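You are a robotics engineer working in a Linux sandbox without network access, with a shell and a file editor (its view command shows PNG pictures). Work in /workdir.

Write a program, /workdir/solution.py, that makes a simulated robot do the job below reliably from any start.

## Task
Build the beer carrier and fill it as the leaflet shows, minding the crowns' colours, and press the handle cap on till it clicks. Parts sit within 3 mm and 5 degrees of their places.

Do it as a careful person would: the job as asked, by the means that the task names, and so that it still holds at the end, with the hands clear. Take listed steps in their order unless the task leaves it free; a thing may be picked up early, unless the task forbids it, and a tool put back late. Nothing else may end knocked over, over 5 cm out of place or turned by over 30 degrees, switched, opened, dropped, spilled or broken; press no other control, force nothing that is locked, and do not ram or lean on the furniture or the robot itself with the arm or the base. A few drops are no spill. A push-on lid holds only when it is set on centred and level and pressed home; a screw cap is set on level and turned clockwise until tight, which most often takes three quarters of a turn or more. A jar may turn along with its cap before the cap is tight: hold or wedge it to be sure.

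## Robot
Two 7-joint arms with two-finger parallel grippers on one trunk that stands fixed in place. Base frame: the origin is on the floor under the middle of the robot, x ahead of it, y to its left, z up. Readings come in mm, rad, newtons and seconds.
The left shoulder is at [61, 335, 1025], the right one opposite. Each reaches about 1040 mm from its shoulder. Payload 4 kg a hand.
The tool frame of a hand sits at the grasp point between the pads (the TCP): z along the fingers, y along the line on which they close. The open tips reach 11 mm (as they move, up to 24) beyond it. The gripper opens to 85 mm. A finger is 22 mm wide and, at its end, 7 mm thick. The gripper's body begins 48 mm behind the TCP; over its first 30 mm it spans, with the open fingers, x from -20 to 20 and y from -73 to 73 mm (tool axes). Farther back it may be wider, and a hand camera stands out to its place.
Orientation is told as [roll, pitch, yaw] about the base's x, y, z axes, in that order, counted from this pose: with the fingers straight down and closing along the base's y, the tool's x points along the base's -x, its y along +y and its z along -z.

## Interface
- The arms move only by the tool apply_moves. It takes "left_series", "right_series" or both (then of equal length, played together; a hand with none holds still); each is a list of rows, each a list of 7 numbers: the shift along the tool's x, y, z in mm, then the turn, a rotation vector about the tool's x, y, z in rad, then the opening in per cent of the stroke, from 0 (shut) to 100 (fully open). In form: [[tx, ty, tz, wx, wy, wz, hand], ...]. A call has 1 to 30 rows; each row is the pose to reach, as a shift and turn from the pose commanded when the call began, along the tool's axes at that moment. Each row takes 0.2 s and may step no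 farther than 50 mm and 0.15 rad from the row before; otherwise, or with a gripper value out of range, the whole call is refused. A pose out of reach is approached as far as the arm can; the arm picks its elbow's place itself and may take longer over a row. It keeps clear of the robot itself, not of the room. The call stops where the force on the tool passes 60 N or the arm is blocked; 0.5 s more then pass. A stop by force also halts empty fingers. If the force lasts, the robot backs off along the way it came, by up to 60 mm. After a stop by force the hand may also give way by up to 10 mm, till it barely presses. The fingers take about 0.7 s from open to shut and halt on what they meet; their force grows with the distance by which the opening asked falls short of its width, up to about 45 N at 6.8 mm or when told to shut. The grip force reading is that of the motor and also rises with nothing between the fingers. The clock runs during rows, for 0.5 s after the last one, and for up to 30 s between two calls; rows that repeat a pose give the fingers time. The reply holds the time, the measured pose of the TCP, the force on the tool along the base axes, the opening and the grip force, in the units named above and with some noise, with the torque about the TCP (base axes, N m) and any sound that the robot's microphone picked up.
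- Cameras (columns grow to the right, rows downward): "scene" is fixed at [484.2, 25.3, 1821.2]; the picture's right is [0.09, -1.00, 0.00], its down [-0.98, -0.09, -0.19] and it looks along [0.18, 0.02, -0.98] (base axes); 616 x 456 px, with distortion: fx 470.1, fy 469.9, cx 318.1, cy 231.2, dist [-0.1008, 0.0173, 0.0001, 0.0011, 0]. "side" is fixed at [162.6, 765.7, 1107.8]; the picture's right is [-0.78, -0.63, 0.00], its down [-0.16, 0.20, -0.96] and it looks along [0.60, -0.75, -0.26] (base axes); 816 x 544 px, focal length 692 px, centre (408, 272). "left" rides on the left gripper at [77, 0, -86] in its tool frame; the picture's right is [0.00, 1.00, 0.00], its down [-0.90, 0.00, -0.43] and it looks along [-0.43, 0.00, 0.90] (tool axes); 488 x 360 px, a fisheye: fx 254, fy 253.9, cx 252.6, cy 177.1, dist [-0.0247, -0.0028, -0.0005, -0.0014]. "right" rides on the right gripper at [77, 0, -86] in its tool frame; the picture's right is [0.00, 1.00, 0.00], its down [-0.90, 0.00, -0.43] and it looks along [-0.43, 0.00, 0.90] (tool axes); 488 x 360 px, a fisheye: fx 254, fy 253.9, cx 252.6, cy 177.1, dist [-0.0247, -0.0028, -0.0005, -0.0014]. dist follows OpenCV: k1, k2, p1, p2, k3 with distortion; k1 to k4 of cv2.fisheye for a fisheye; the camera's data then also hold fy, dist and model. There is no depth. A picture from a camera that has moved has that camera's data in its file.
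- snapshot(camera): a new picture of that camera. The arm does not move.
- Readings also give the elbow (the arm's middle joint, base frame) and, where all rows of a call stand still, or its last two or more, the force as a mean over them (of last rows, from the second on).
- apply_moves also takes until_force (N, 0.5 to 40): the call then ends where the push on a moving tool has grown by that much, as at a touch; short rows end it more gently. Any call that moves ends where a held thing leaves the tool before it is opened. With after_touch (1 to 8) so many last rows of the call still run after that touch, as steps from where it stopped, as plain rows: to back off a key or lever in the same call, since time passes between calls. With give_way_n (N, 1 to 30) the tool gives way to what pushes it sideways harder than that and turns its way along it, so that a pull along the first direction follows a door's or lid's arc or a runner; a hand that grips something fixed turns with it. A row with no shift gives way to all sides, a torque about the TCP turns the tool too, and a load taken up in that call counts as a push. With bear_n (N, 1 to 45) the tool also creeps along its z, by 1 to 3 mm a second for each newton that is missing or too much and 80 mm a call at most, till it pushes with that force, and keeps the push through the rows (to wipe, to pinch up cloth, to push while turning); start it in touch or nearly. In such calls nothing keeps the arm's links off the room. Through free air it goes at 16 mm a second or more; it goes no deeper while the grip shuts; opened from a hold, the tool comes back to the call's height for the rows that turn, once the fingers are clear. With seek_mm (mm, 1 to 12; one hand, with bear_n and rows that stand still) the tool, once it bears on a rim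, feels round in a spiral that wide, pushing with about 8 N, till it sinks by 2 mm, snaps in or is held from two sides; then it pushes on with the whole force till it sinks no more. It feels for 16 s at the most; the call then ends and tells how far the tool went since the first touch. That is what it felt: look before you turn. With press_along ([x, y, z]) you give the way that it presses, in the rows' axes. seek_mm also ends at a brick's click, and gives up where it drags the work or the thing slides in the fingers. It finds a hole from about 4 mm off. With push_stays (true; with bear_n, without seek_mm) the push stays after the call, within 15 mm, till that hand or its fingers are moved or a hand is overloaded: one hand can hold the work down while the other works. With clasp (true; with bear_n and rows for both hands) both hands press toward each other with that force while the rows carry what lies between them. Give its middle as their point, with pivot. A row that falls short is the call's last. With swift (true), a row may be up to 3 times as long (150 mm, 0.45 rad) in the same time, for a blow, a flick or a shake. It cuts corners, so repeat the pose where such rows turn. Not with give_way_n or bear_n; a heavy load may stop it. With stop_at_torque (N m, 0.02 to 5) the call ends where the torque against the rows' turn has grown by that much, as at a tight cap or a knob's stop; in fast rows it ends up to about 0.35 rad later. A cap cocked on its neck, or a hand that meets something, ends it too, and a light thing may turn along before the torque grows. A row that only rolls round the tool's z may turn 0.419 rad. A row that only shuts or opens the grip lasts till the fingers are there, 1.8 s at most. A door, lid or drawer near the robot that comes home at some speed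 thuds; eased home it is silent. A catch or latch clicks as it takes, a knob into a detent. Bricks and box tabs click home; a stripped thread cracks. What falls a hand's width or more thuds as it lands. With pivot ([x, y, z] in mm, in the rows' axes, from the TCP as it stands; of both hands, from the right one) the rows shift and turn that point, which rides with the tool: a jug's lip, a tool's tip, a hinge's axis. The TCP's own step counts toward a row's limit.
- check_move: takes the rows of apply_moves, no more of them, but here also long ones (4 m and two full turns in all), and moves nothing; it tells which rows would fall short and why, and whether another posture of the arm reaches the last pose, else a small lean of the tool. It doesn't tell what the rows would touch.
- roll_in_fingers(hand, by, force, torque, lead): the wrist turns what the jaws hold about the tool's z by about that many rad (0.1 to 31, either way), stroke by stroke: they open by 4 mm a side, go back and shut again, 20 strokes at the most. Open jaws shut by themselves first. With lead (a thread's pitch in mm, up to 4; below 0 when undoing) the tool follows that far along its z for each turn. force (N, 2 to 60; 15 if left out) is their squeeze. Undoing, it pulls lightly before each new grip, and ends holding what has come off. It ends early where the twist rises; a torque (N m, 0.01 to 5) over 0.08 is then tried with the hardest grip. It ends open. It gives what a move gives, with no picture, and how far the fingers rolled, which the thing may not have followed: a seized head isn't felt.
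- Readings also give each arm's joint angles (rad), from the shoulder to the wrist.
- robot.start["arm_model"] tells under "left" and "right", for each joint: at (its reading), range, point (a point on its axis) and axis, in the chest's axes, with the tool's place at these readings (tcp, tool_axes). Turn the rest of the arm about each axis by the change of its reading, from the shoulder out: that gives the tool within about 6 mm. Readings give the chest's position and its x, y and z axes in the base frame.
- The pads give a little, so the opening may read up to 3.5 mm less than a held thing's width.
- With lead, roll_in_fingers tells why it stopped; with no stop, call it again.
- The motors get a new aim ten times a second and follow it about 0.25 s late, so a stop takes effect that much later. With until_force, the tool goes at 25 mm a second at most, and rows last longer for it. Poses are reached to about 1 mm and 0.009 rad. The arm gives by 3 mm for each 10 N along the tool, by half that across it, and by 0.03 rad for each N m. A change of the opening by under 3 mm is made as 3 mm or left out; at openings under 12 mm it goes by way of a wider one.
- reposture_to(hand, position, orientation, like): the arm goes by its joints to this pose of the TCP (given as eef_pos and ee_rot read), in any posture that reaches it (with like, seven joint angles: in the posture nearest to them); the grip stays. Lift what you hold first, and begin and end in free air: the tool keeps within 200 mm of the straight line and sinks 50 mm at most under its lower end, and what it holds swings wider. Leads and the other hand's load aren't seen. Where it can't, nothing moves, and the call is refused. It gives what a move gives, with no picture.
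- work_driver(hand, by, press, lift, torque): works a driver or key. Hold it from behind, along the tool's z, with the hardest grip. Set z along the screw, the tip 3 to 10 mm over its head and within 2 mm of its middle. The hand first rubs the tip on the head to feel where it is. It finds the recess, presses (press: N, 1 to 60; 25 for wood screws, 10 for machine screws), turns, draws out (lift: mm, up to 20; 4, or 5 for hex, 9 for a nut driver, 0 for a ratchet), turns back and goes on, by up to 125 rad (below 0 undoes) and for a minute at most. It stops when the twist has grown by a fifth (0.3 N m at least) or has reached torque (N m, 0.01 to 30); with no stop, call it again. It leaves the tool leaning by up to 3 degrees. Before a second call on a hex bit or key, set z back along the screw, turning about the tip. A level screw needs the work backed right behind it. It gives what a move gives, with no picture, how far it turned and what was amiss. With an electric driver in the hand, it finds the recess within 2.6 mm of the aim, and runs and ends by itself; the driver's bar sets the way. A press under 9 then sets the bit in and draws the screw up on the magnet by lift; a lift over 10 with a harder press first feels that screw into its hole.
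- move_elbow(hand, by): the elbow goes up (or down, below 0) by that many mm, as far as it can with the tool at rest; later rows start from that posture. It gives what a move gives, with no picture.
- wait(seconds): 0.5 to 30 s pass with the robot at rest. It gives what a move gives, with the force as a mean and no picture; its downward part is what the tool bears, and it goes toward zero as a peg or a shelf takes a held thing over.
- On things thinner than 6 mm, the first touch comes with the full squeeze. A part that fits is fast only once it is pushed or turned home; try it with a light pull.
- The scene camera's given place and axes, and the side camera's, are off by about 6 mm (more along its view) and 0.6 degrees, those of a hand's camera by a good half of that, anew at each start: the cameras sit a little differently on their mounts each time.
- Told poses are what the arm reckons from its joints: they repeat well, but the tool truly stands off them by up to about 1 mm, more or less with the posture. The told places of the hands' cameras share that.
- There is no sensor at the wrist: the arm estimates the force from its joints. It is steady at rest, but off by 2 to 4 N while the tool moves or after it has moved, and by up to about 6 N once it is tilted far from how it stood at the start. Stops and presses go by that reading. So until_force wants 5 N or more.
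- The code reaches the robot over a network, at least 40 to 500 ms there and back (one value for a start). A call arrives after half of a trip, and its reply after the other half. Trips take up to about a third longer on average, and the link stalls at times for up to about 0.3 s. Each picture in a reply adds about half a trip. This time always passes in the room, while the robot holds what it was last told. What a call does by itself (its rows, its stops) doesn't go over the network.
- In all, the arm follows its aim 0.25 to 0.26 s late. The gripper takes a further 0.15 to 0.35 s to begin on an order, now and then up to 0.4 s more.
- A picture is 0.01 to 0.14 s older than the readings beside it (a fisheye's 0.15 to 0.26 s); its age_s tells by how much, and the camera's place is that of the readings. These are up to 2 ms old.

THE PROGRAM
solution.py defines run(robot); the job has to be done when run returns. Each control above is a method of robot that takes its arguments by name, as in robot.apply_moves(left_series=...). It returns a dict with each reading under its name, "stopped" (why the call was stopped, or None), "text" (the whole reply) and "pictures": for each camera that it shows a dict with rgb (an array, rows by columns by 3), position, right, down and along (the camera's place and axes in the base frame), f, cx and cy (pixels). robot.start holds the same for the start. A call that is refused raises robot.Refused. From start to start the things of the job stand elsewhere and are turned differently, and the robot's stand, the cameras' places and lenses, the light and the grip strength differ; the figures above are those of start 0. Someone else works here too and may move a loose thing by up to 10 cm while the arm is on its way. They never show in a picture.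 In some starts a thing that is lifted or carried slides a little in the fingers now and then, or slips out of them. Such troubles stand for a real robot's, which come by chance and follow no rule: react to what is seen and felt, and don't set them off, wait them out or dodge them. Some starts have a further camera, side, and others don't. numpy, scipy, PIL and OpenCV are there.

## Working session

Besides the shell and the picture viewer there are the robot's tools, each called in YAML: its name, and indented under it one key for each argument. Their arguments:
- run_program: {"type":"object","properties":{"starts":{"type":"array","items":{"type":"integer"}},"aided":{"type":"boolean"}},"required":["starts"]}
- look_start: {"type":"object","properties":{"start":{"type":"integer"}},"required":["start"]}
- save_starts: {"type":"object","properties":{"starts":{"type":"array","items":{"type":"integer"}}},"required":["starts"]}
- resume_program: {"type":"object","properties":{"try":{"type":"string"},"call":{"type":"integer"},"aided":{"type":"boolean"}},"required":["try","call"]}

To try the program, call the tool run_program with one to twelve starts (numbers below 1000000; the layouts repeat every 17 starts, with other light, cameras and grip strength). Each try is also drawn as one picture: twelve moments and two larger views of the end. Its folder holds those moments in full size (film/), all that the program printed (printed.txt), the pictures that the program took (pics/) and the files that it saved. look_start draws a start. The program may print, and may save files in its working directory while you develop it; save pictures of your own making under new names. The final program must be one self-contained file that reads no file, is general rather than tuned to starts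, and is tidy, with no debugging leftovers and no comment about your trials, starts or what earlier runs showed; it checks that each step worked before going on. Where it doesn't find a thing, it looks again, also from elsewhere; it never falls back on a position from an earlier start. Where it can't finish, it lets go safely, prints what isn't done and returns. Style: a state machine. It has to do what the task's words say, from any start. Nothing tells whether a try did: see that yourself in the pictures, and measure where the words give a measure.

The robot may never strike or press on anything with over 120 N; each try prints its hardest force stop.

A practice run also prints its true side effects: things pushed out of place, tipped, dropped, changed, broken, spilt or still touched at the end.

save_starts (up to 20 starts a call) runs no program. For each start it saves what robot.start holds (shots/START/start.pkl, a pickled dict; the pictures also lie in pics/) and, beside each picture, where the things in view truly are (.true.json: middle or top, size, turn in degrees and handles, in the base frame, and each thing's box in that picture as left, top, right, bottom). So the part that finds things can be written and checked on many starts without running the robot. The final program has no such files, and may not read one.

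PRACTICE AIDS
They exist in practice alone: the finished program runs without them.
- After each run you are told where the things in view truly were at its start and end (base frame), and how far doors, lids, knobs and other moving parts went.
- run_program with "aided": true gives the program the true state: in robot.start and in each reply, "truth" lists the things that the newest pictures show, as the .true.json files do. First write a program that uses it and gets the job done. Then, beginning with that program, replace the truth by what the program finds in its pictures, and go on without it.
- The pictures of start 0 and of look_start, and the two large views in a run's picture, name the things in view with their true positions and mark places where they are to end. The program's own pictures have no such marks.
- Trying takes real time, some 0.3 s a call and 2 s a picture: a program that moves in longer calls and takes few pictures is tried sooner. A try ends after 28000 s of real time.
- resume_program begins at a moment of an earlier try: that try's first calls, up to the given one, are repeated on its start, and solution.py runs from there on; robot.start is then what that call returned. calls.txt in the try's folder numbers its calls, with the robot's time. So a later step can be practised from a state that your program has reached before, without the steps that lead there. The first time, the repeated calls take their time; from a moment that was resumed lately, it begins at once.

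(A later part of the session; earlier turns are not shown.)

```bash
cd /workdir/dev; cat p5_arms.py
```

```text
# ----------------------------------------------------------------------------
# Arms: kinematics, clearance and moves
# ----------------------------------------------------------------------------

class Trouble(Exception):
    """A step did not work as it should; it may be tried again."""


class Lost(Trouble):
    """A thing is not where it was."""

    def __init__(self, thing, how="is not where it was"):
        super().__init__(f"the {thing.name} {how}")
        self.thing = thing


class Slipped(Lost):
    """The thing in the hand has left it."""


class NoWay(Trouble):
    """An arm finds no clear way to where it is wanted."""


def euler_rotation(axis, angles):
    return Rotation.from_euler(axis, np.reshape(angles, (-1, 1))).as_matrix()


class Kinematics:
    """The seven-joint arm; every method takes many postures or poses at once."""

    def __init__(self, start, hand, footing):
        model, chest, self.footing = start["arm_model"][hand], np.array(start["chest position"]), footing
        self.home, self.limits = np.array(model["at"]), np.array(model["range"])
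        self.points, self.axes = np.array(model["point"]) + chest, unit(np.array(model["axis"]))
        self.tool = pose(np.array(model["tcp"]) + chest,
                         Rotation.from_matrix(np.array(model["tool_axes"]).T).as_matrix())
        self.cross = np.cross(self.axes[:, None], np.eye(3)).transpose(0, 2, 1)
        tool, points, axes = (a[0] for a in self.forward(np.zeros((1, 7))))
        self.senses = np.sign(axes[:, 1] + axes[:, 2])
        self.shoulder, self.stretched = points[1], tool[:3, :3]
        self.upper, self.fore, self.hand = np.diff([points[1, 2], points[3, 2], points[5, 2], tool[2, 3]])

    def forward(self, postures):
        """Tool poses, and a point on each joint's axis with that axis."""
        count = len(postures)
        rotation, origin = np.tile(np.eye(3), (count, 1, 1)), self.footing.pose[:3, 3]
        points, axes = np.empty((count, 7, 3)), np.empty((count, 7, 3))
        for i in range(7):
            points[:, i], axes[:, i] = rotation @ self.points[i] + origin, rotation @ self.axes[i]
            angle = (postures[:, i] - self.home[i])[:, None, None]
            k = self.cross[i]
            rotation = rotation @ (np.eye(3) + np.sin(angle) * k + (1 - np.cos(angle)) * (k @ k))
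            origin = points[:, i] - rotation @ self.points[i]
        tools = np.tile(np.eye(4), (count, 1, 1))
        tools[:, :3, :3], tools[:, :3, 3] = rotation @ self.tool[:3, :3], rotation @ self.tool[:3, 3] + origin
        return tools, points, axes

    def reach(self, postures, goal, rounds=3):
        """Move the joints as little as it takes to the goal, as the arm itself does; also tells success."""
        for done in range(rounds + 1):
            tools, points, axes = self.forward(postures)
            turns = Rotation.from_matrix(goal[:3, :3] @ tools[:, :3, :3].transpose(0, 2, 1)).as_rotvec()
            miss = np.c_[(goal[:3, 3] - tools[:, :3, 3]) / 300, turns]
            if done < rounds:
                slopes = np.concatenate([np.cross(axes, tools[:, None, :3, 3] - points) / 300, axes], 2)
                gram = slopes.transpose(0, 2, 1) @ slopes + 2e-4 * np.eye(6)
                postures = postures + (slopes @ np.linalg.solve(gram, miss[..., None]))[..., 0]
        inside = ((postures > self.limits[:, 0] + 0.06) & (postures < self.limits[:, 1] - 0.06)).all(1)
        return postures, inside & (np.linalg.norm(miss, axis=1) < 0.004)

    def spans(self, goal):
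        """Whether the wrist lies within the arm's span for this tool pose."""
        return 200 < np.linalg.norm(goal[:3, 3] - self.hand * goal[:3, 2] - self.shoulder) < self.upper + self.fore - 14

    def postures(self, goal):
        """Postures for a tool pose with the elbow on the upper side, the easiest first, and their strain."""
        if not self.spans(goal):
            return np.zeros((0, 7)), np.zeros(0)
        wrist = goal[:3, 3] - self.hand * goal[:3, 2]
        span = np.linalg.norm(wrist - self.shoulder)
        way = (wrist - self.shoulder) / span
        along = (span ** 2 + self.upper ** 2 - self.fore ** 2) / (2 * span)
        above = unit(UP - way[2] * way)
        swivel = np.radians([0, 15, -15, 30, -30, 45, -45, 65, -65])
        upper = along * way + math.sqrt(self.upper ** 2 - along ** 2) * (
            np.cos(swivel)[:, None] * above + np.sin(swivel)[:, None] * np.cross(way, above))
        q = np.zeros((len(swivel), 7))
        ahead = np.where(upper @ (way * [1, 1, 0]) < 0, -1, 1)
        q[:, 0] = np.arctan2(ahead * upper[:, 1], ahead * upper[:, 0])
        q[:, 1] = ahead * np.arccos(upper[:, 2] / self.upper)
        frame = euler_rotation("z", q[:, 0]) @ euler_rotation("y", q[:, 1])
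        fore = np.einsum("nij,ni->nj", frame, (span * way - upper) / self.fore)
        q[:, 2], q[:, 3] = np.arctan2(fore[:, 1], fore[:, 0]), np.arccos(np.clip(fore[:, 2], -1, 1))
        frame = frame @ euler_rotation("z", q[:, 2]) @ euler_rotation("y", q[:, 3])
        rest = frame.transpose(0, 2, 1) @ goal[:3, :3] @ self.stretched.T
        q[:, 4] = np.arctan2(rest[:, 1, 2], rest[:, 0, 2])
        q[:, 5] = np.arccos(np.clip(rest[:, 2, 2], -1, 1))
        q[:, 6] = np.arctan2(rest[:, 2, 1], -rest[:, 2, 0])
        q = np.vstack([q, q * [1, 1, 1, 1, 1, -1, 1] + [0, 0, 0, 0, np.pi, 0, np.pi]])
        q, reached = self.reach(wrap(q * self.senses, 2 * np.pi), goal)
        room = np.minimum(q - self.limits[:, 0], self.limits[:, 1] - q)
        strain = (np.tile(swivel, 2) ** 2 + 0.08 * q[:, 4] ** 2 + 0.3 * q[:, 2] ** 2
                  + 8 * (np.maximum(0.45 - room, 0) ** 2).sum(1)
                  + 10 * (np.maximum([0.7, 0.4] - np.abs(q[:, [3, 5]]), 0) ** 2).sum(1))
        order = [i for i in np.argsort(strain) if reached[i]]
        return q[order], strain[order]


def between(a, b, share):
    return a @ nudge(offset(a, b) * share)


def stations(poses, step):
    """Poses along the straight ways through the given ones, without the first."""
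    found = []
    for a, b in zip(poses, poses[1:]):
        way = offset(a, b)
        turn_step = np.clip(step / 150, 0.02, 0.12)
        count = max(1, math.ceil(np.linalg.norm(way[:3]) / step), math.ceil(np.linalg.norm(way[3:]) / turn_step))
        found += [a @ nudge(way * (i + 1) / count) for i in range(count)]
    return found


def placed(balls, poses):
    """The balls (rows of centre and radius) at each of the poses."""
    poses = np.asarray(poses)
    centres = balls[:, :3] @ poses[:, :3, :3].transpose(0, 2, 1) + poses[:, None, :3, 3]
    return np.c_[centres.reshape(-1, 3), np.tile(balls[:, 3], len(poses))]


def crowding(things, balls):
    """The least gap between things and balls (rows of centre and radius), told up to 30 mm."""
    return min([thing.clearance(balls) for thing in things] + [30.0])


class Arm:
    """One arm of the rig with its hand, and what that holds."""

    def __init__(self, rig, name, side):
        self.rig, self.name, self.side = rig, name, side
        self.mount = Mount(View(rig.reading["pictures"][name]), self.told)
        self.kinematics = Kinematics(rig.reading, name, self.mount.footing)
        self.opening = min(100.0, self.gap / 0.85)
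        self.aim = self.tool
        self.hand = Thing(name + " hand", gripper_solid(round(self.gap)), self.tool)
        self.held, self.width = None, 0.0

    @property
    def told(self):
        axes = Rotation.from_euler("xyz", self.rig.reading[self.name + "_ee_rot"]).as_matrix() @ TOOL_AT_REST
        return pose(self.rig.reading[self.name + "_eef_pos"], axes)

    @property
    def tool(self):
        return self.mount.footing.pose @ self.told

    @property
    def posture(self):
        return np.array(self.rig.reading[self.name + "_joint angles"], float)

    @property
    def gap(self):
        return self.rig.reading[self.name + "_finger_gap"]

    @property
    def force(self):
        return np.array(self.rig.reading[self.name + "_wrist_force"], float)

    @property
    def other(self):
        return self.rig.left if self is self.rig.right else self.rig.right

    # -- clearance --

    def balls(self, postures, gap=None, tools=None):
        """Balls that cover the hand and the arm in each posture."""
        reckoned, joints, _ = self.kinematics.forward(postures)
        tools = reckoned if tools is None else tools
        balls = [placed(gripper_balls(round(self.gap if gap is None else gap)), tools)]
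        shares = np.linspace(0, 1, 9)[:, None, None]
        for a, b in ((5, 3), (3, 1)):
            centres = joints[:, a] * (1 - shares) + joints[:, b] * shares
            radii = np.broadcast_to(np.where(shares == 0, 66.0, 56.0), centres.shape[:2] + (1,))
            balls.append(np.concatenate([centres, radii], 2).reshape(-1, 4))
        return np.vstack(balls)

    def obstacles(self, spare=()):
        carried = self.hand.family
        return [thing for thing in self.rig.things if thing not in carried and thing not in spare]

    def apart(self, balls, posture):
        """The least gap between the balls and the other arm in a posture, less a margin."""
        theirs = self.other.balls(posture[None])
        theirs = np.vstack([theirs[theirs[:, 3] > 12], placed(FINGER_HULL, self.other.kinematics.forward(posture[None])[0])])
        near = ((balls[:, :3] > theirs[:, :3].min(0) - 160) & (balls[:, :3] < theirs[:, :3].max(0) + 160)).all(1)
        if not near.any():
            return 30.0
        return (cdist(balls[near, :3], theirs[:, :3]) - balls[near, 3:] - theirs[:, 3]).min() - 10

    def clearance(self, postures):
        """The least gap that the arm and its load leave in these postures, even if that slides down a little."""
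        balls = self.balls(postures)
        if self.held is not None:
            tools = self.kinematics.forward(postures)[0] @ inverse(self.tool)
            load = placed(self.held.solid.skin, tools @ self.held.pose)
            balls = np.vstack([balls, load, load - (0, 0, 18, 0)])
        return min(crowding(self.obstacles(), balls), self.apart(balls, self.other.posture))

    def follow(self, posture, tools):
        """The postures that take the tool through the poses by small steps; None if it can't."""
        path = [posture[None]]
        for tool in tools[1:]:
            following, reached = self.kinematics.reach(path[-1], tool, 2)
            if not reached[0] or np.abs(following - path[-1]).max() > 0.3:
                return None
            path.append(following)
        return np.vstack(path)

    def options(self, ways, gap=None, spare=(), margin=2.0, beside=(), near=None):
        """Yield cost, index and first posture of each way (a cost and poses to pass) that is clear, best first.

        The other arm counts only in the postures given as beside."""
        things, near = self.obstacles(spare), self.posture if near is None else near
        hand = gripper_balls(round(self.gap if gap is None else gap))
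        ranked, paths = [], {}
        for index, (cost, poses) in enumerate(ways):
            if poses[0][2, 2] < 0.15 and all(self.kinematics.spans(t) for t in poses):
                paths[index] = np.array([poses[0]] + stations(poses, 12.0))
                room = crowding(things, placed(hand, paths[index]))
                if room >= margin:
                    cost += 1.5 / (room - margin + 1)
                    ranked += [(cost + strain + 0.25 * np.abs(posture - near).max(), index, posture)
                               for posture, strain in zip(*self.kinematics.postures(poses[0]))]
        for cost, index, posture in sorted(ranked, key=lambda entry: entry[0]):
            postures = self.follow(posture, paths[index])
            if postures is not None:
                balls = self.balls(postures, gap, paths[index])
                if crowding(things, balls) >= margin and all(self.apart(balls, other) >= margin for other in beside):
                    yield cost, index, posture

    def route(self, goal, margin=12.0, wide=False):
        """Postures that lead to the goal posture by moves of the joints, or None."""
        ends = [self.posture, goal]
        levels = [min(margin, self.clearance(q[None]) - 1.5) for q in ends]
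        if self.passable(*ends, *levels, margin):
            return goal[None]
        vias = itertools.chain(self.detours(*ends), self.scatter(*ends) if wide else ())
        nodes = np.array(ends + [q for q in vias if self.clearance(q[None]) > margin])
        places = self.kinematics.forward(nodes)[0][:, :3, 3]
        lengths = cdist(nodes, nodes, "chebyshev") + cdist(places, places) / 500 + 0.35
        lengths += (self.held is not None) * np.clip((TABLE_FRONT + 30 - places[:, 0]) / 60, 0, 1.5)
        lengths[0, 1] = np.inf
        checked = set()
        for _ in range(1200 if wide else 300):
            total, before = dijkstra(lengths, indices=0, return_predecessors=True)
            if not np.isfinite(total[1]):
                break
            chain = [1]
            while chain[0] != 0:
                chain.insert(0, before[chain[0]])
            for a, b in sorted(zip(chain, chain[1:]), key=min):
                first, last = (levels[i] if i < 2 else margin for i in (a, b))
                if (a, b) not in checked and not self.passable(nodes[a], nodes[b], first, last, margin):
                    lengths[a, b] = np.inf
                    break
                checked.add((a, b))
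            else:
                return nodes[chain[1:]]
        return None

    def scatter(self, first, last):
        """Postures strewn round the way between two others, with the hand slanted much as it is at the ends."""
        chance = np.random.default_rng(0)
        ends = self.kinematics.forward(np.array([first, last]))[0]
        for share in np.linspace(-0.3, 1.3, 90).clip(0, 1):
            like = first + share * (last - first)
            via = self.kinematics.forward(like[None])[0][0]
            lean = np.cross(via[:3, :3] @ between(*ends, share)[2, :3], UP)
            via[:3, :3] = Rotation.from_rotvec(lean + chance.normal(0, (0.06, 0.06, 0.25))).as_matrix() @ via[:3, :3]
            via[:3, 3] = between(*ends, share)[:3, 3] + chance.uniform((-200, -90, -60), (60, 90, 220)) * chance.uniform(0.3, 1.2)
            postures, strain = self.kinematics.postures(via)
            if len(postures):
                yield postures[(np.abs(postures - like).sum(1) + 0.3 * strain).argmin()]

    def detours(self, first, last):
        """Postures above, behind and between two others."""
        ends = self.kinematics.forward(np.array([first, last]))[0]
        vias = []
        for like, end in zip((first, last), ends):
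            vias += [(like, shift(x, 0, z) @ end) for x, z in (
                (0, 50), (0, 115), (-20, 165), (-60, 60), (-60, 190), (-150, 240), (-140, 10), (-130, -140))]
            vias += [(like, end @ shift(z=-70)), (like, shift(z=70) @ end @ shift(z=-120))]
        for share in (0.25, 0.5, 0.75):
            like = first + share * (last - first)
            middle = self.kinematics.forward(like[None])[0][0]
            middle[:3, 3] = between(*ends, share)[:3, 3]
            if self.held is not None:
                lean = np.cross(middle[:3, :3] @ between(*ends, share)[2, :3], UP)
                middle[:3, :3] = Rotation.from_rotvec(lean).as_matrix() @ middle[:3, :3]
            vias += [(like, shift(x, 0, z) @ middle) for x, z in ((0, 30), (-60, 120), (-150, 200), (-170, 0), (-150, -90))]
        for like, via in vias:
            postures, strain = self.kinematics.postures(via)
            if len(postures):
                yield postures[(np.abs(postures - like).sum(1) + 0.3 * strain).argmin()]

    def passable(self, a, b, first, last, margin):
        """Whether the joints may go straight from a to b; near the ends smaller gaps will do."""
        coarse = self.kinematics.forward(a + np.linspace(0, 1, 9)[:, None] * (b - a))[0]
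        places = coarse[:, :3, 3]
        if self.bend(a, b) > 150 or places[:, 2].min() < places[[0, -1], 2].min() - 35:
            return False
        if self.held is not None:
            ups = (coarse @ self.held.seat)[:, :3, :3].transpose(0, 2, 1) @ UP
            swing = np.arccos(np.clip(ups @ ups[[0, -1]].T, -1, 1))
            if swing.sum(1).max() > swing[0, 1] + 0.45:
                return False
        length = np.linalg.norm(np.diff(places, axis=0), axis=1).sum() + 120 * np.abs(b - a).max()
        shares = np.linspace(0, 1, int(length / 14) + 3)
        path = a + shares[:, None] * (b - a)
        zones = np.where(shares * length < 45, 0, np.where((1 - shares) * length < 45, 2, 1))
        return all(self.clearance(path[zones == zone]) >= least
                   for zone, least in ((1, margin), (0, min(first, last)), (2, last)) if (zones == zone).any())

    # -- moves --

    def travel(self, ways, gap=None, spare=(), margin=2.0, thorough=True):
        """Go to the beginning of the best of the ways that is clear; returns its index."""
        options = list(itertools.islice(self.options(ways, gap, spare, margin, [self.other.posture]), 8))
        for wide in (False, True) if thorough else (False,):
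            for _, index, posture in options[:4] if wide else options:
                chain = self.route(posture, wide=wide)
                if chain is not None:
                    goals = list(self.kinematics.forward(chain)[0][:-1]) + [ways[index][1][0]]
                    if all(self.swing(goal, like) for goal, like in zip(goals, chain)):
                        return index
        raise NoWay(f"the {self.name} arm finds no clear way")

    def bend(self, a, b):
        """How far the tool leaves the straight line when the joints go evenly from a to b."""
        shares = np.linspace(0, 1, 9)[:, None]
        places = self.kinematics.forward(a + shares * (b - a))[0][:, :3, 3]
        return np.linalg.norm(places - places[0] - shares * (places[-1] - places[0]), axis=1).max()

    def swing(self, goal, like, halvings=4):
        """Go evenly by the joints to a pose; tells whether it went.

        On a long move the robot would pick a way of its own, so that is halved, as is one that it refuses."""
        short = np.abs(like - self.posture).max() < 1.2 and self.bend(self.posture, like) < 50
        if short and self.reposture(goal, like):
            return True
        middle = (self.posture + like) / 2
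        return (halvings > 0 and self.swing(self.kinematics.forward(middle[None])[0][0], middle, halvings - 1)
                and self.swing(goal, like, halvings - 1))

    def reposture(self, goal, like):
        told = inverse(self.mount.footing.pose) @ goal
        try:
            self.rig.call("reposture_to", hand=self.name, position=told[:3, 3].tolist(),
                          orientation=roll_pitch_yaw(told[:3, :3] @ TOOL_AT_REST), like=like.tolist())
        except self.rig.robot.Refused:
            return False
        arrived = np.linalg.norm(self.tool[:3, 3] - goal[:3, 3]) < 4 and not self.rig.reading["stopped"]
        self.aim = goal if arrived else self.tool
        self.check_hold()
        if not arrived:
            self.line(shift(z=25) @ self.aim, step=5, until_force=20)
            raise Trouble(f"the {self.name} arm was stopped on its way")
        return True

    def rows(self, poses):
        return {self.name + "_series": [offset(self.aim, t).tolist() + [self.opening] for t in poses]}

    def line(self, *goals, step=20.0, **guard):
        """Move straight through the poses, by step mm a row; tells whether the move ran to its end."""
        ahead = stations([self.aim, *goals], step)
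        while ahead:
            poses, ahead = ahead[:30], ahead[30:]
            stopped = self.rig.call("apply_moves", **self.rows(poses), **guard)["stopped"]
            self.aim = self.got_to(poses) if stopped else poses[-1]
            self.check_hold()
            if stopped:
                return False
        return True

    def got_to(self, poses):
        """The pose commanded after a stop: on the way, as far along as the tool got."""
        way = np.array([self.aim] + stations([self.aim, *poses], 0.1))
        misses = np.linalg.norm(way[:, :3, 3] - self.tool[:3, 3], axis=1)
        best = (misses + 100 * np.linalg.norm(way[:, :3, :3] - self.tool[:3, :3], axis=(1, 2))).argmin()
        return way[best] if misses[best] < 4 else self.tool

    def open_to(self, gap):
        if abs(gap - 0.85 * self.opening) > 0.5 or abs(gap - self.gap) > 3:
            self.opening = min(100.0, gap / 0.85)
            self.rig.call("apply_moves", **self.rows([self.aim] * 2))

    def check_hold(self):
        if self.held is not None and self.gap < self.width - 4.0:
            thing, self.held = self.held, None
            raise Slipped(thing, f"slipped out of the {self.name} hand")


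class Rig:
    """The robot, its newest readings and the things that are known to be round it."""

    def __init__(self, robot):
        self.robot, self.reading = robot, robot.start
        self.arms = self.left, self.right = Arm(self, "left", 1), Arm(self, "right", -1)
        self.things = []
        self.at_rest, self.snaps = True, 0

    def call(self, control, **arguments):
        self.reading = getattr(self.robot, control)(**arguments)
        self.at_rest = control == "wait"
        self.snaps += any(line.startswith("heard") and ("snap" in line or "click" in line)
                          for line in self.reading["text"].splitlines())
        for arm in self.arms:
            arm.hand.solid = gripper_solid(round(arm.gap))
            arm.hand.move_to(arm.tool)
        return self.reading

    def together(self, goals):
        """Move both hands a short way at once."""
        rows = {}
        for arm, goal in goals.items():
            rows.update(arm.rows([between(arm.aim, goal, share) for share in (0.5, 1.0, 1.0)]))
        stopped = self.call("apply_moves", **rows)["stopped"]
        for arm, goal in goals.items():
            arm.aim = arm.tool if stopped else goal

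    def rest(self):
        if not self.at_rest:
            self.call("wait", seconds=0.5)

    def view(self, arm):
        self.rest()
        picture = self.robot.snapshot(camera=arm.name)["pictures"][arm.name]
        view = View(picture, arm.mount)
        view.hands = [Thing(each.hand.name, each.hand.solid, each.tool) for each in self.arms]
        return view
```

```bash
cd /workdir/dev; cat p8_plans.py
```

```text
# ----------------------------------------------------------------------------
# Planning: which arm takes which part, and by which grip
# ----------------------------------------------------------------------------

Plan = collections.namedtuple("Plan", "cost arm part grip step margin")
Pick = collections.namedtuple("Pick", "cost arm part grip posture")
SPARE_SPOTS = ((140, 0), (140, -35), (140, 35), (130, -95), (130, 95))


def first(options):
    """The first of the options as a list, which is empty if there is none."""
    return list(itertools.islice(options, 1))


class Planner:
    """Plans for one step that keep a margin to all things."""

    def __init__(self, scene, step, parts, margin):
        self.scene, self.step, self.parts, self.margin = scene, step, parts, margin
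        self.arms, self.picked = scene.rig.arms, {}

    @classmethod
    def best(cls, scene, step, parts):
        """The usual hand and the straight way come first, then the other hand and ways round; tight ways come last."""
        planners = [cls(scene, step, parts, margin) for margin in (2.5, 0.5, -1.0, -4.0)]
        for planner in planners[:3]:
            if plan := planner.straight(step.hands) or step.kind is PEGS and planner.by_the_table():
                return plan
        for planner in planners:
            if plan := planner.straight(planner.hands) or (
                    planner.by_the_other_hand() if step.kind in FLAT_KINDS else planner.by_the_table()):
                return plan
        raise NoWay(f"there is no way to fit the {step.name}")

    @property
    def hands(self):
        return self.step.hands if self.step.kind in (PEGS, HANDLES, CAPS) else BOTH

    def ways_to(self, arm, part, grips, beside=()):
        """The picks of a part that lies free, or that the other arm holds out in the posture given as beside."""
        return [Pick(grip.cost + cost, arm, part, grip, posture) for grip in grips for cost, _, posture in first(arm.options(
            part.ways(grip, bool(beside)), grip.width + part.kind.slack, [part], self.margin, beside))]

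    def picks(self, hands):
        """The ways in which these hands can take one of the parts, or have it already; the best first."""
        for arm in self.arms:
            if arm.name in hands and arm.name not in self.picked:
                self.picked[arm.name] = [pick for part in self.parts for pick in self.picks_of(arm, part)]
        return sorted((pick for name in hands for pick in self.picked[name]), key=lambda pick: pick.cost)

    def picks_of(self, arm, part):
        if arm.held is part:
            return [Pick(0, arm, part, Grip(0, inverse(part.seat), arm.width), arm.posture)]
        if arm.held and arm.held.kind is not part.kind:
            return []
        if arm.other.held is part:
            return self.ways_to(arm, part, part.kind.grips + part.kind.pinches, [arm.other.posture])
        return self.ways_to(arm, part, part.grips)

    def ways_on(self, pick, step):
        """Cost, index and posture of the best way from a pick to a step's seat, as a list of one or none."""
        return first(pick.arm.options(step.ways(self.scene.floor, inverse(pick.grip.tool)),
                                      pick.grip.width + step.kind.slack, [pick.part], self.margin, near=pick.posture))

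    def cheapest(self, hands, step):
        plans = [Plan(pick.cost + cost, pick.arm, pick.part, pick.grip, step, self.margin)
                 for pick in self.picks(hands) for cost, _, _ in self.ways_on(pick, step)]
        return min(plans, key=lambda plan: plan.cost, default=None)

    def straight(self, hands):
        return self.cheapest(hands, self.step)

    def by_the_table(self, stances=(0, 90)):
        """Set the part down behind the carrier, upright or else lying, so that it can be taken as the step needs."""
        scene, kind = self.scene, self.step.kind
        others = [thing for thing in scene.things + [scene.leaflet] if thing not in self.parts]
        for stance, yaw, (x, y) in itertools.product(stances, (90, 65, 115, 0, -90, 180), SPARE_SPOTS):
            stop = Step(f"{self.step.name}, set on the table", kind, BOTH,
                        upright((x, y, 0), yaw) @ kind.solid.standing(turn("x", stance)), shift(z=35))
            stand_in = Part(kind, None, scene.floor.pose @ stop.seat, astray=stance > 0)
            if crowding(others, placed(kind.solid.skin, [stand_in.pose])) > 12 and (plan := self.cheapest(BOTH, stop)):
                onward = Planner(scene, self.step, [stand_in], self.margin)
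                if onward.straight(self.hands) or stance and onward.by_the_table((0,)):
                    return plan
        return None

    def by_the_other_hand(self):
        """Hold the part out above the carrier, so that the other hand can take it as the step needs."""
        floor, kind = self.scene.floor, self.step.kind
        meeting = apply(floor.pose, (40, 0, 275 + np.linalg.norm(kind.solid.half)))
        for grips in (kind.grips, kind.pinches) if self.picks(BOTH) else ():
            serving = {arm: [grip for grip in grips if self.ways_on(Pick(0, arm, None, grip, None), self.step)] for arm in self.arms}
            for pick, tilt, azimuth, spin in itertools.product(self.picks(BOTH)[:16], (45, 70, 20), (60, 90, 30), (0, 90, -90, 180)):
                place = hand_pose((0, 0, 0), -azimuth * pick.arm.side, tilt) @ turn("z", spin) @ inverse(pick.grip.tool)
                stand_in = Part(kind, None, shift(*meeting - apply(place, kind.solid.centre)) @ place)
                offer, taker = Offer(self.step, inverse(floor.pose) @ stand_in.pose), pick.arm.other
                for cost, _, posture in self.ways_on(pick, offer):
                    if self.ways_to(taker, stand_in, serving[taker], [posture]):
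                        return Plan(pick.cost + cost, pick.arm, pick.part, pick.grip, offer, self.margin)
        return None
```

```bash
cd /workdir/dev; sed -n 268,400p p9_job.py
```

```text
        self.shaken = bool(floor.riders)
        arm.open_to(50)
        arm.line(floor.pose @ above)
        self.scene.follow([self.rig.view(arm)], floor)
        return self.resume()

    def calibrate(self):
        scene, views = self.scene, []
        middle = apply(scene.floor.pose, (20, 0, FLOOR_TOP))
        for arm, tray in ((self.rig.right, scene.mat), (self.rig.left, scene.rack)):
            arm.open_to(85)
            for target, distance, azimuth, tilt in (
                    (middle, 230, 90 * arm.side, -25), (middle, 250, 50 * arm.side, 35), (middle, 220, 0, 72),
                    (middle, 240, -60 * arm.side, 50), ((middle + 2 * tray.pose[:3, 3]) / 3 + (30, 0, 30), 400, 0, 45)):
                views.append(self.look(arm, target, distance, azimuth, tilt))
                arm.mount.read_fingers(views[-1])
                before = scene.floor.pose
                scene.follow(views[-1:], scene.floor)
                if len(views) > 1 and np.linalg.norm((scene.floor.pose - before)[:3, 3]) > 12:
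                    raise Lost(scene.floor)
                for view in views[:-1]:
                    view.pose = scene.floor.pose @ inverse(before) @ view.pose
                scene.calibrate(views, [scene.floor])
        scene.adopt(views)
        self.tries = 0
        return self.resume()

    def read_crowns(self):
        scene, views = self.scene, []
        bottles = [part for part in scene.parts if part.kind is BOTTLES]
        for azimuth, tilt in ((-30, 35), (0, 50), (30, 35), (-70, 20)):
            views.append(self.look(self.rig.right, apply(scene.mat.pose, (64, 0, 170)), 260, azimuth, tilt))
            scene.follow(views[-1:], scene.mat)
            for bottle in bottles:
                bottle.colour = scene.crown_colour(views, bottle)
            if collections.Counter(bottle.colour for bottle in bottles) == {"yellow": 2, "black": 2, "red": 2}:
                self.crowns_read = True
                return self.resume()
        raise Trouble("the crowns' colours are not clear")

    # -- one part after the other --

    @property
    def arm(self):
        return self.plan.arm

    @property
    def part(self):
        return self.plan.part

    @property
    def step(self):
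        return self.plan.step

    def hemmed_in(self, part):
        """Whether the right hand can't take the part with the grip that puts it in."""
        grip = part.kind.grips[0]
        return not any(self.rig.right.options(part.ways(grip), grip.width + part.kind.slack, [part], 2.5))

    def choose(self):
        step = next((step for step in self.steps if step.part is None), None)
        if step is None:
            return State.FINISH
        used, held = [each.part for each in self.steps], [arm.held for arm in self.rig.arms]
        parts = [step.source.part] if step.source else [
            part for part in self.scene.parts if part.kind is step.kind and part.colour == step.colour and part not in used]
        parts = [part for part in parts if part in held] or [part for part in parts if part.astray] or parts
        if step.aside:
            parts = [part for part in parts if self.hemmed_in(part)] or parts
        offered = self.plan and isinstance(self.step, Offer)
        try:
            self.plan = Planner.best(self.scene, step, parts)
        except NoWay as trouble:
            raise Lost(parts[0], "seems out of reach") if parts[0].astray and parts[0] not in held else trouble
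        if offered and isinstance(self.step, Offer) and self.arm.held is self.part:
            return self.note(f"the {self.part.name} has yet to change hands", State.CARRY)
        return State.CARRY if self.arm.held is self.part else State.FETCH

    def close_on(self, arm, grasp, width):
        """Go in round a thing and shut the fingers on it."""
        if not arm.line(grasp @ shift(z=-40), grasp, step=6, until_force=12):
            arm.line(arm.aim @ shift(z=-40))
            raise Trouble("the fingers met something on their way in")
        gap = arm.gap
        arm.open_to(0)
        if abs(arm.gap - width) > 3.5 + width / 30:
            arm.open_to(gap)
            arm.line(arm.aim @ shift(z=-40))
            raise Trouble("the fingers did not shut on what they should")

    def take(self, grasp):
        arm, part, grip = self.arm, self.part, self.plan.grip
        self.close_on(arm, grasp, grip.width)
        slide = offset(arm.tool, grasp) * (1, 0, 1, 0, 1, 0)
        part.rest_on(arm.hand, nudge(slide) @ inverse(grip.tool), ROD_IN_HAND if part.kind is HANDLES else IN_HAND, grip.tool)
        part.pose, arm.held, arm.width = part.expected, part, arm.gap

    def fetch(self):
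        """Take the part from where it lies, or from the other hand."""
        arm, part, grip = self.arm, self.part, self.plan.grip
        handed = arm.other.held is part
        self.stop_pressing(arm)
        arm.open_to(grip.width + part.kind.slack)
        part.relabel(part.kind.symmetries[self.bring(arm, part.ways(grip, handed), None, [part], self.plan.margin - 0.5)])
        if handed:
            part.rest_on(part.anchor, part.seat, HELD_OUT, part.pivot)
        view = self.rig.view(arm)
        self.scene.confirm(view, part, wary=not self.tries)
        self.origin = part.pose
        try:
            self.take(view.mounted @ inverse(view.pose) @ part.pose @ grip.tool)
        except Trouble as trouble:
            raise Lost(part, "can't be gripped") if self.tries else trouble
        if handed:
            self.open_up(arm.other, part)
            part.astray = False
        elif not arm.line(shift(z=part.lift(grip)) @ arm.aim, step=8, until_force=30):
            raise Trouble(f"the {part.name} does not come up")
        return State.MEASURE if part.astray else State.CARRY

    def measure(self):
        """See how a part that lay astray has come to sit in the hand, before planning on."""
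        self.post_helper(self.close_up())
        self.watch(self.part)
        return State.CHOOSE

    def carry(self):
        ways = self.step.ways(self.scene.floor, self.part.seat)
        index = self.bring(self.arm, ways, margin=self.plan.margin - 1 - min(self.tries, 2))
        self.part.relabel(inverse(self.step.symmetries[index]))
        return State.CHOOSE if isinstance(self.step, Offer) else State.ALIGN

    def hand_at(self, place):
```

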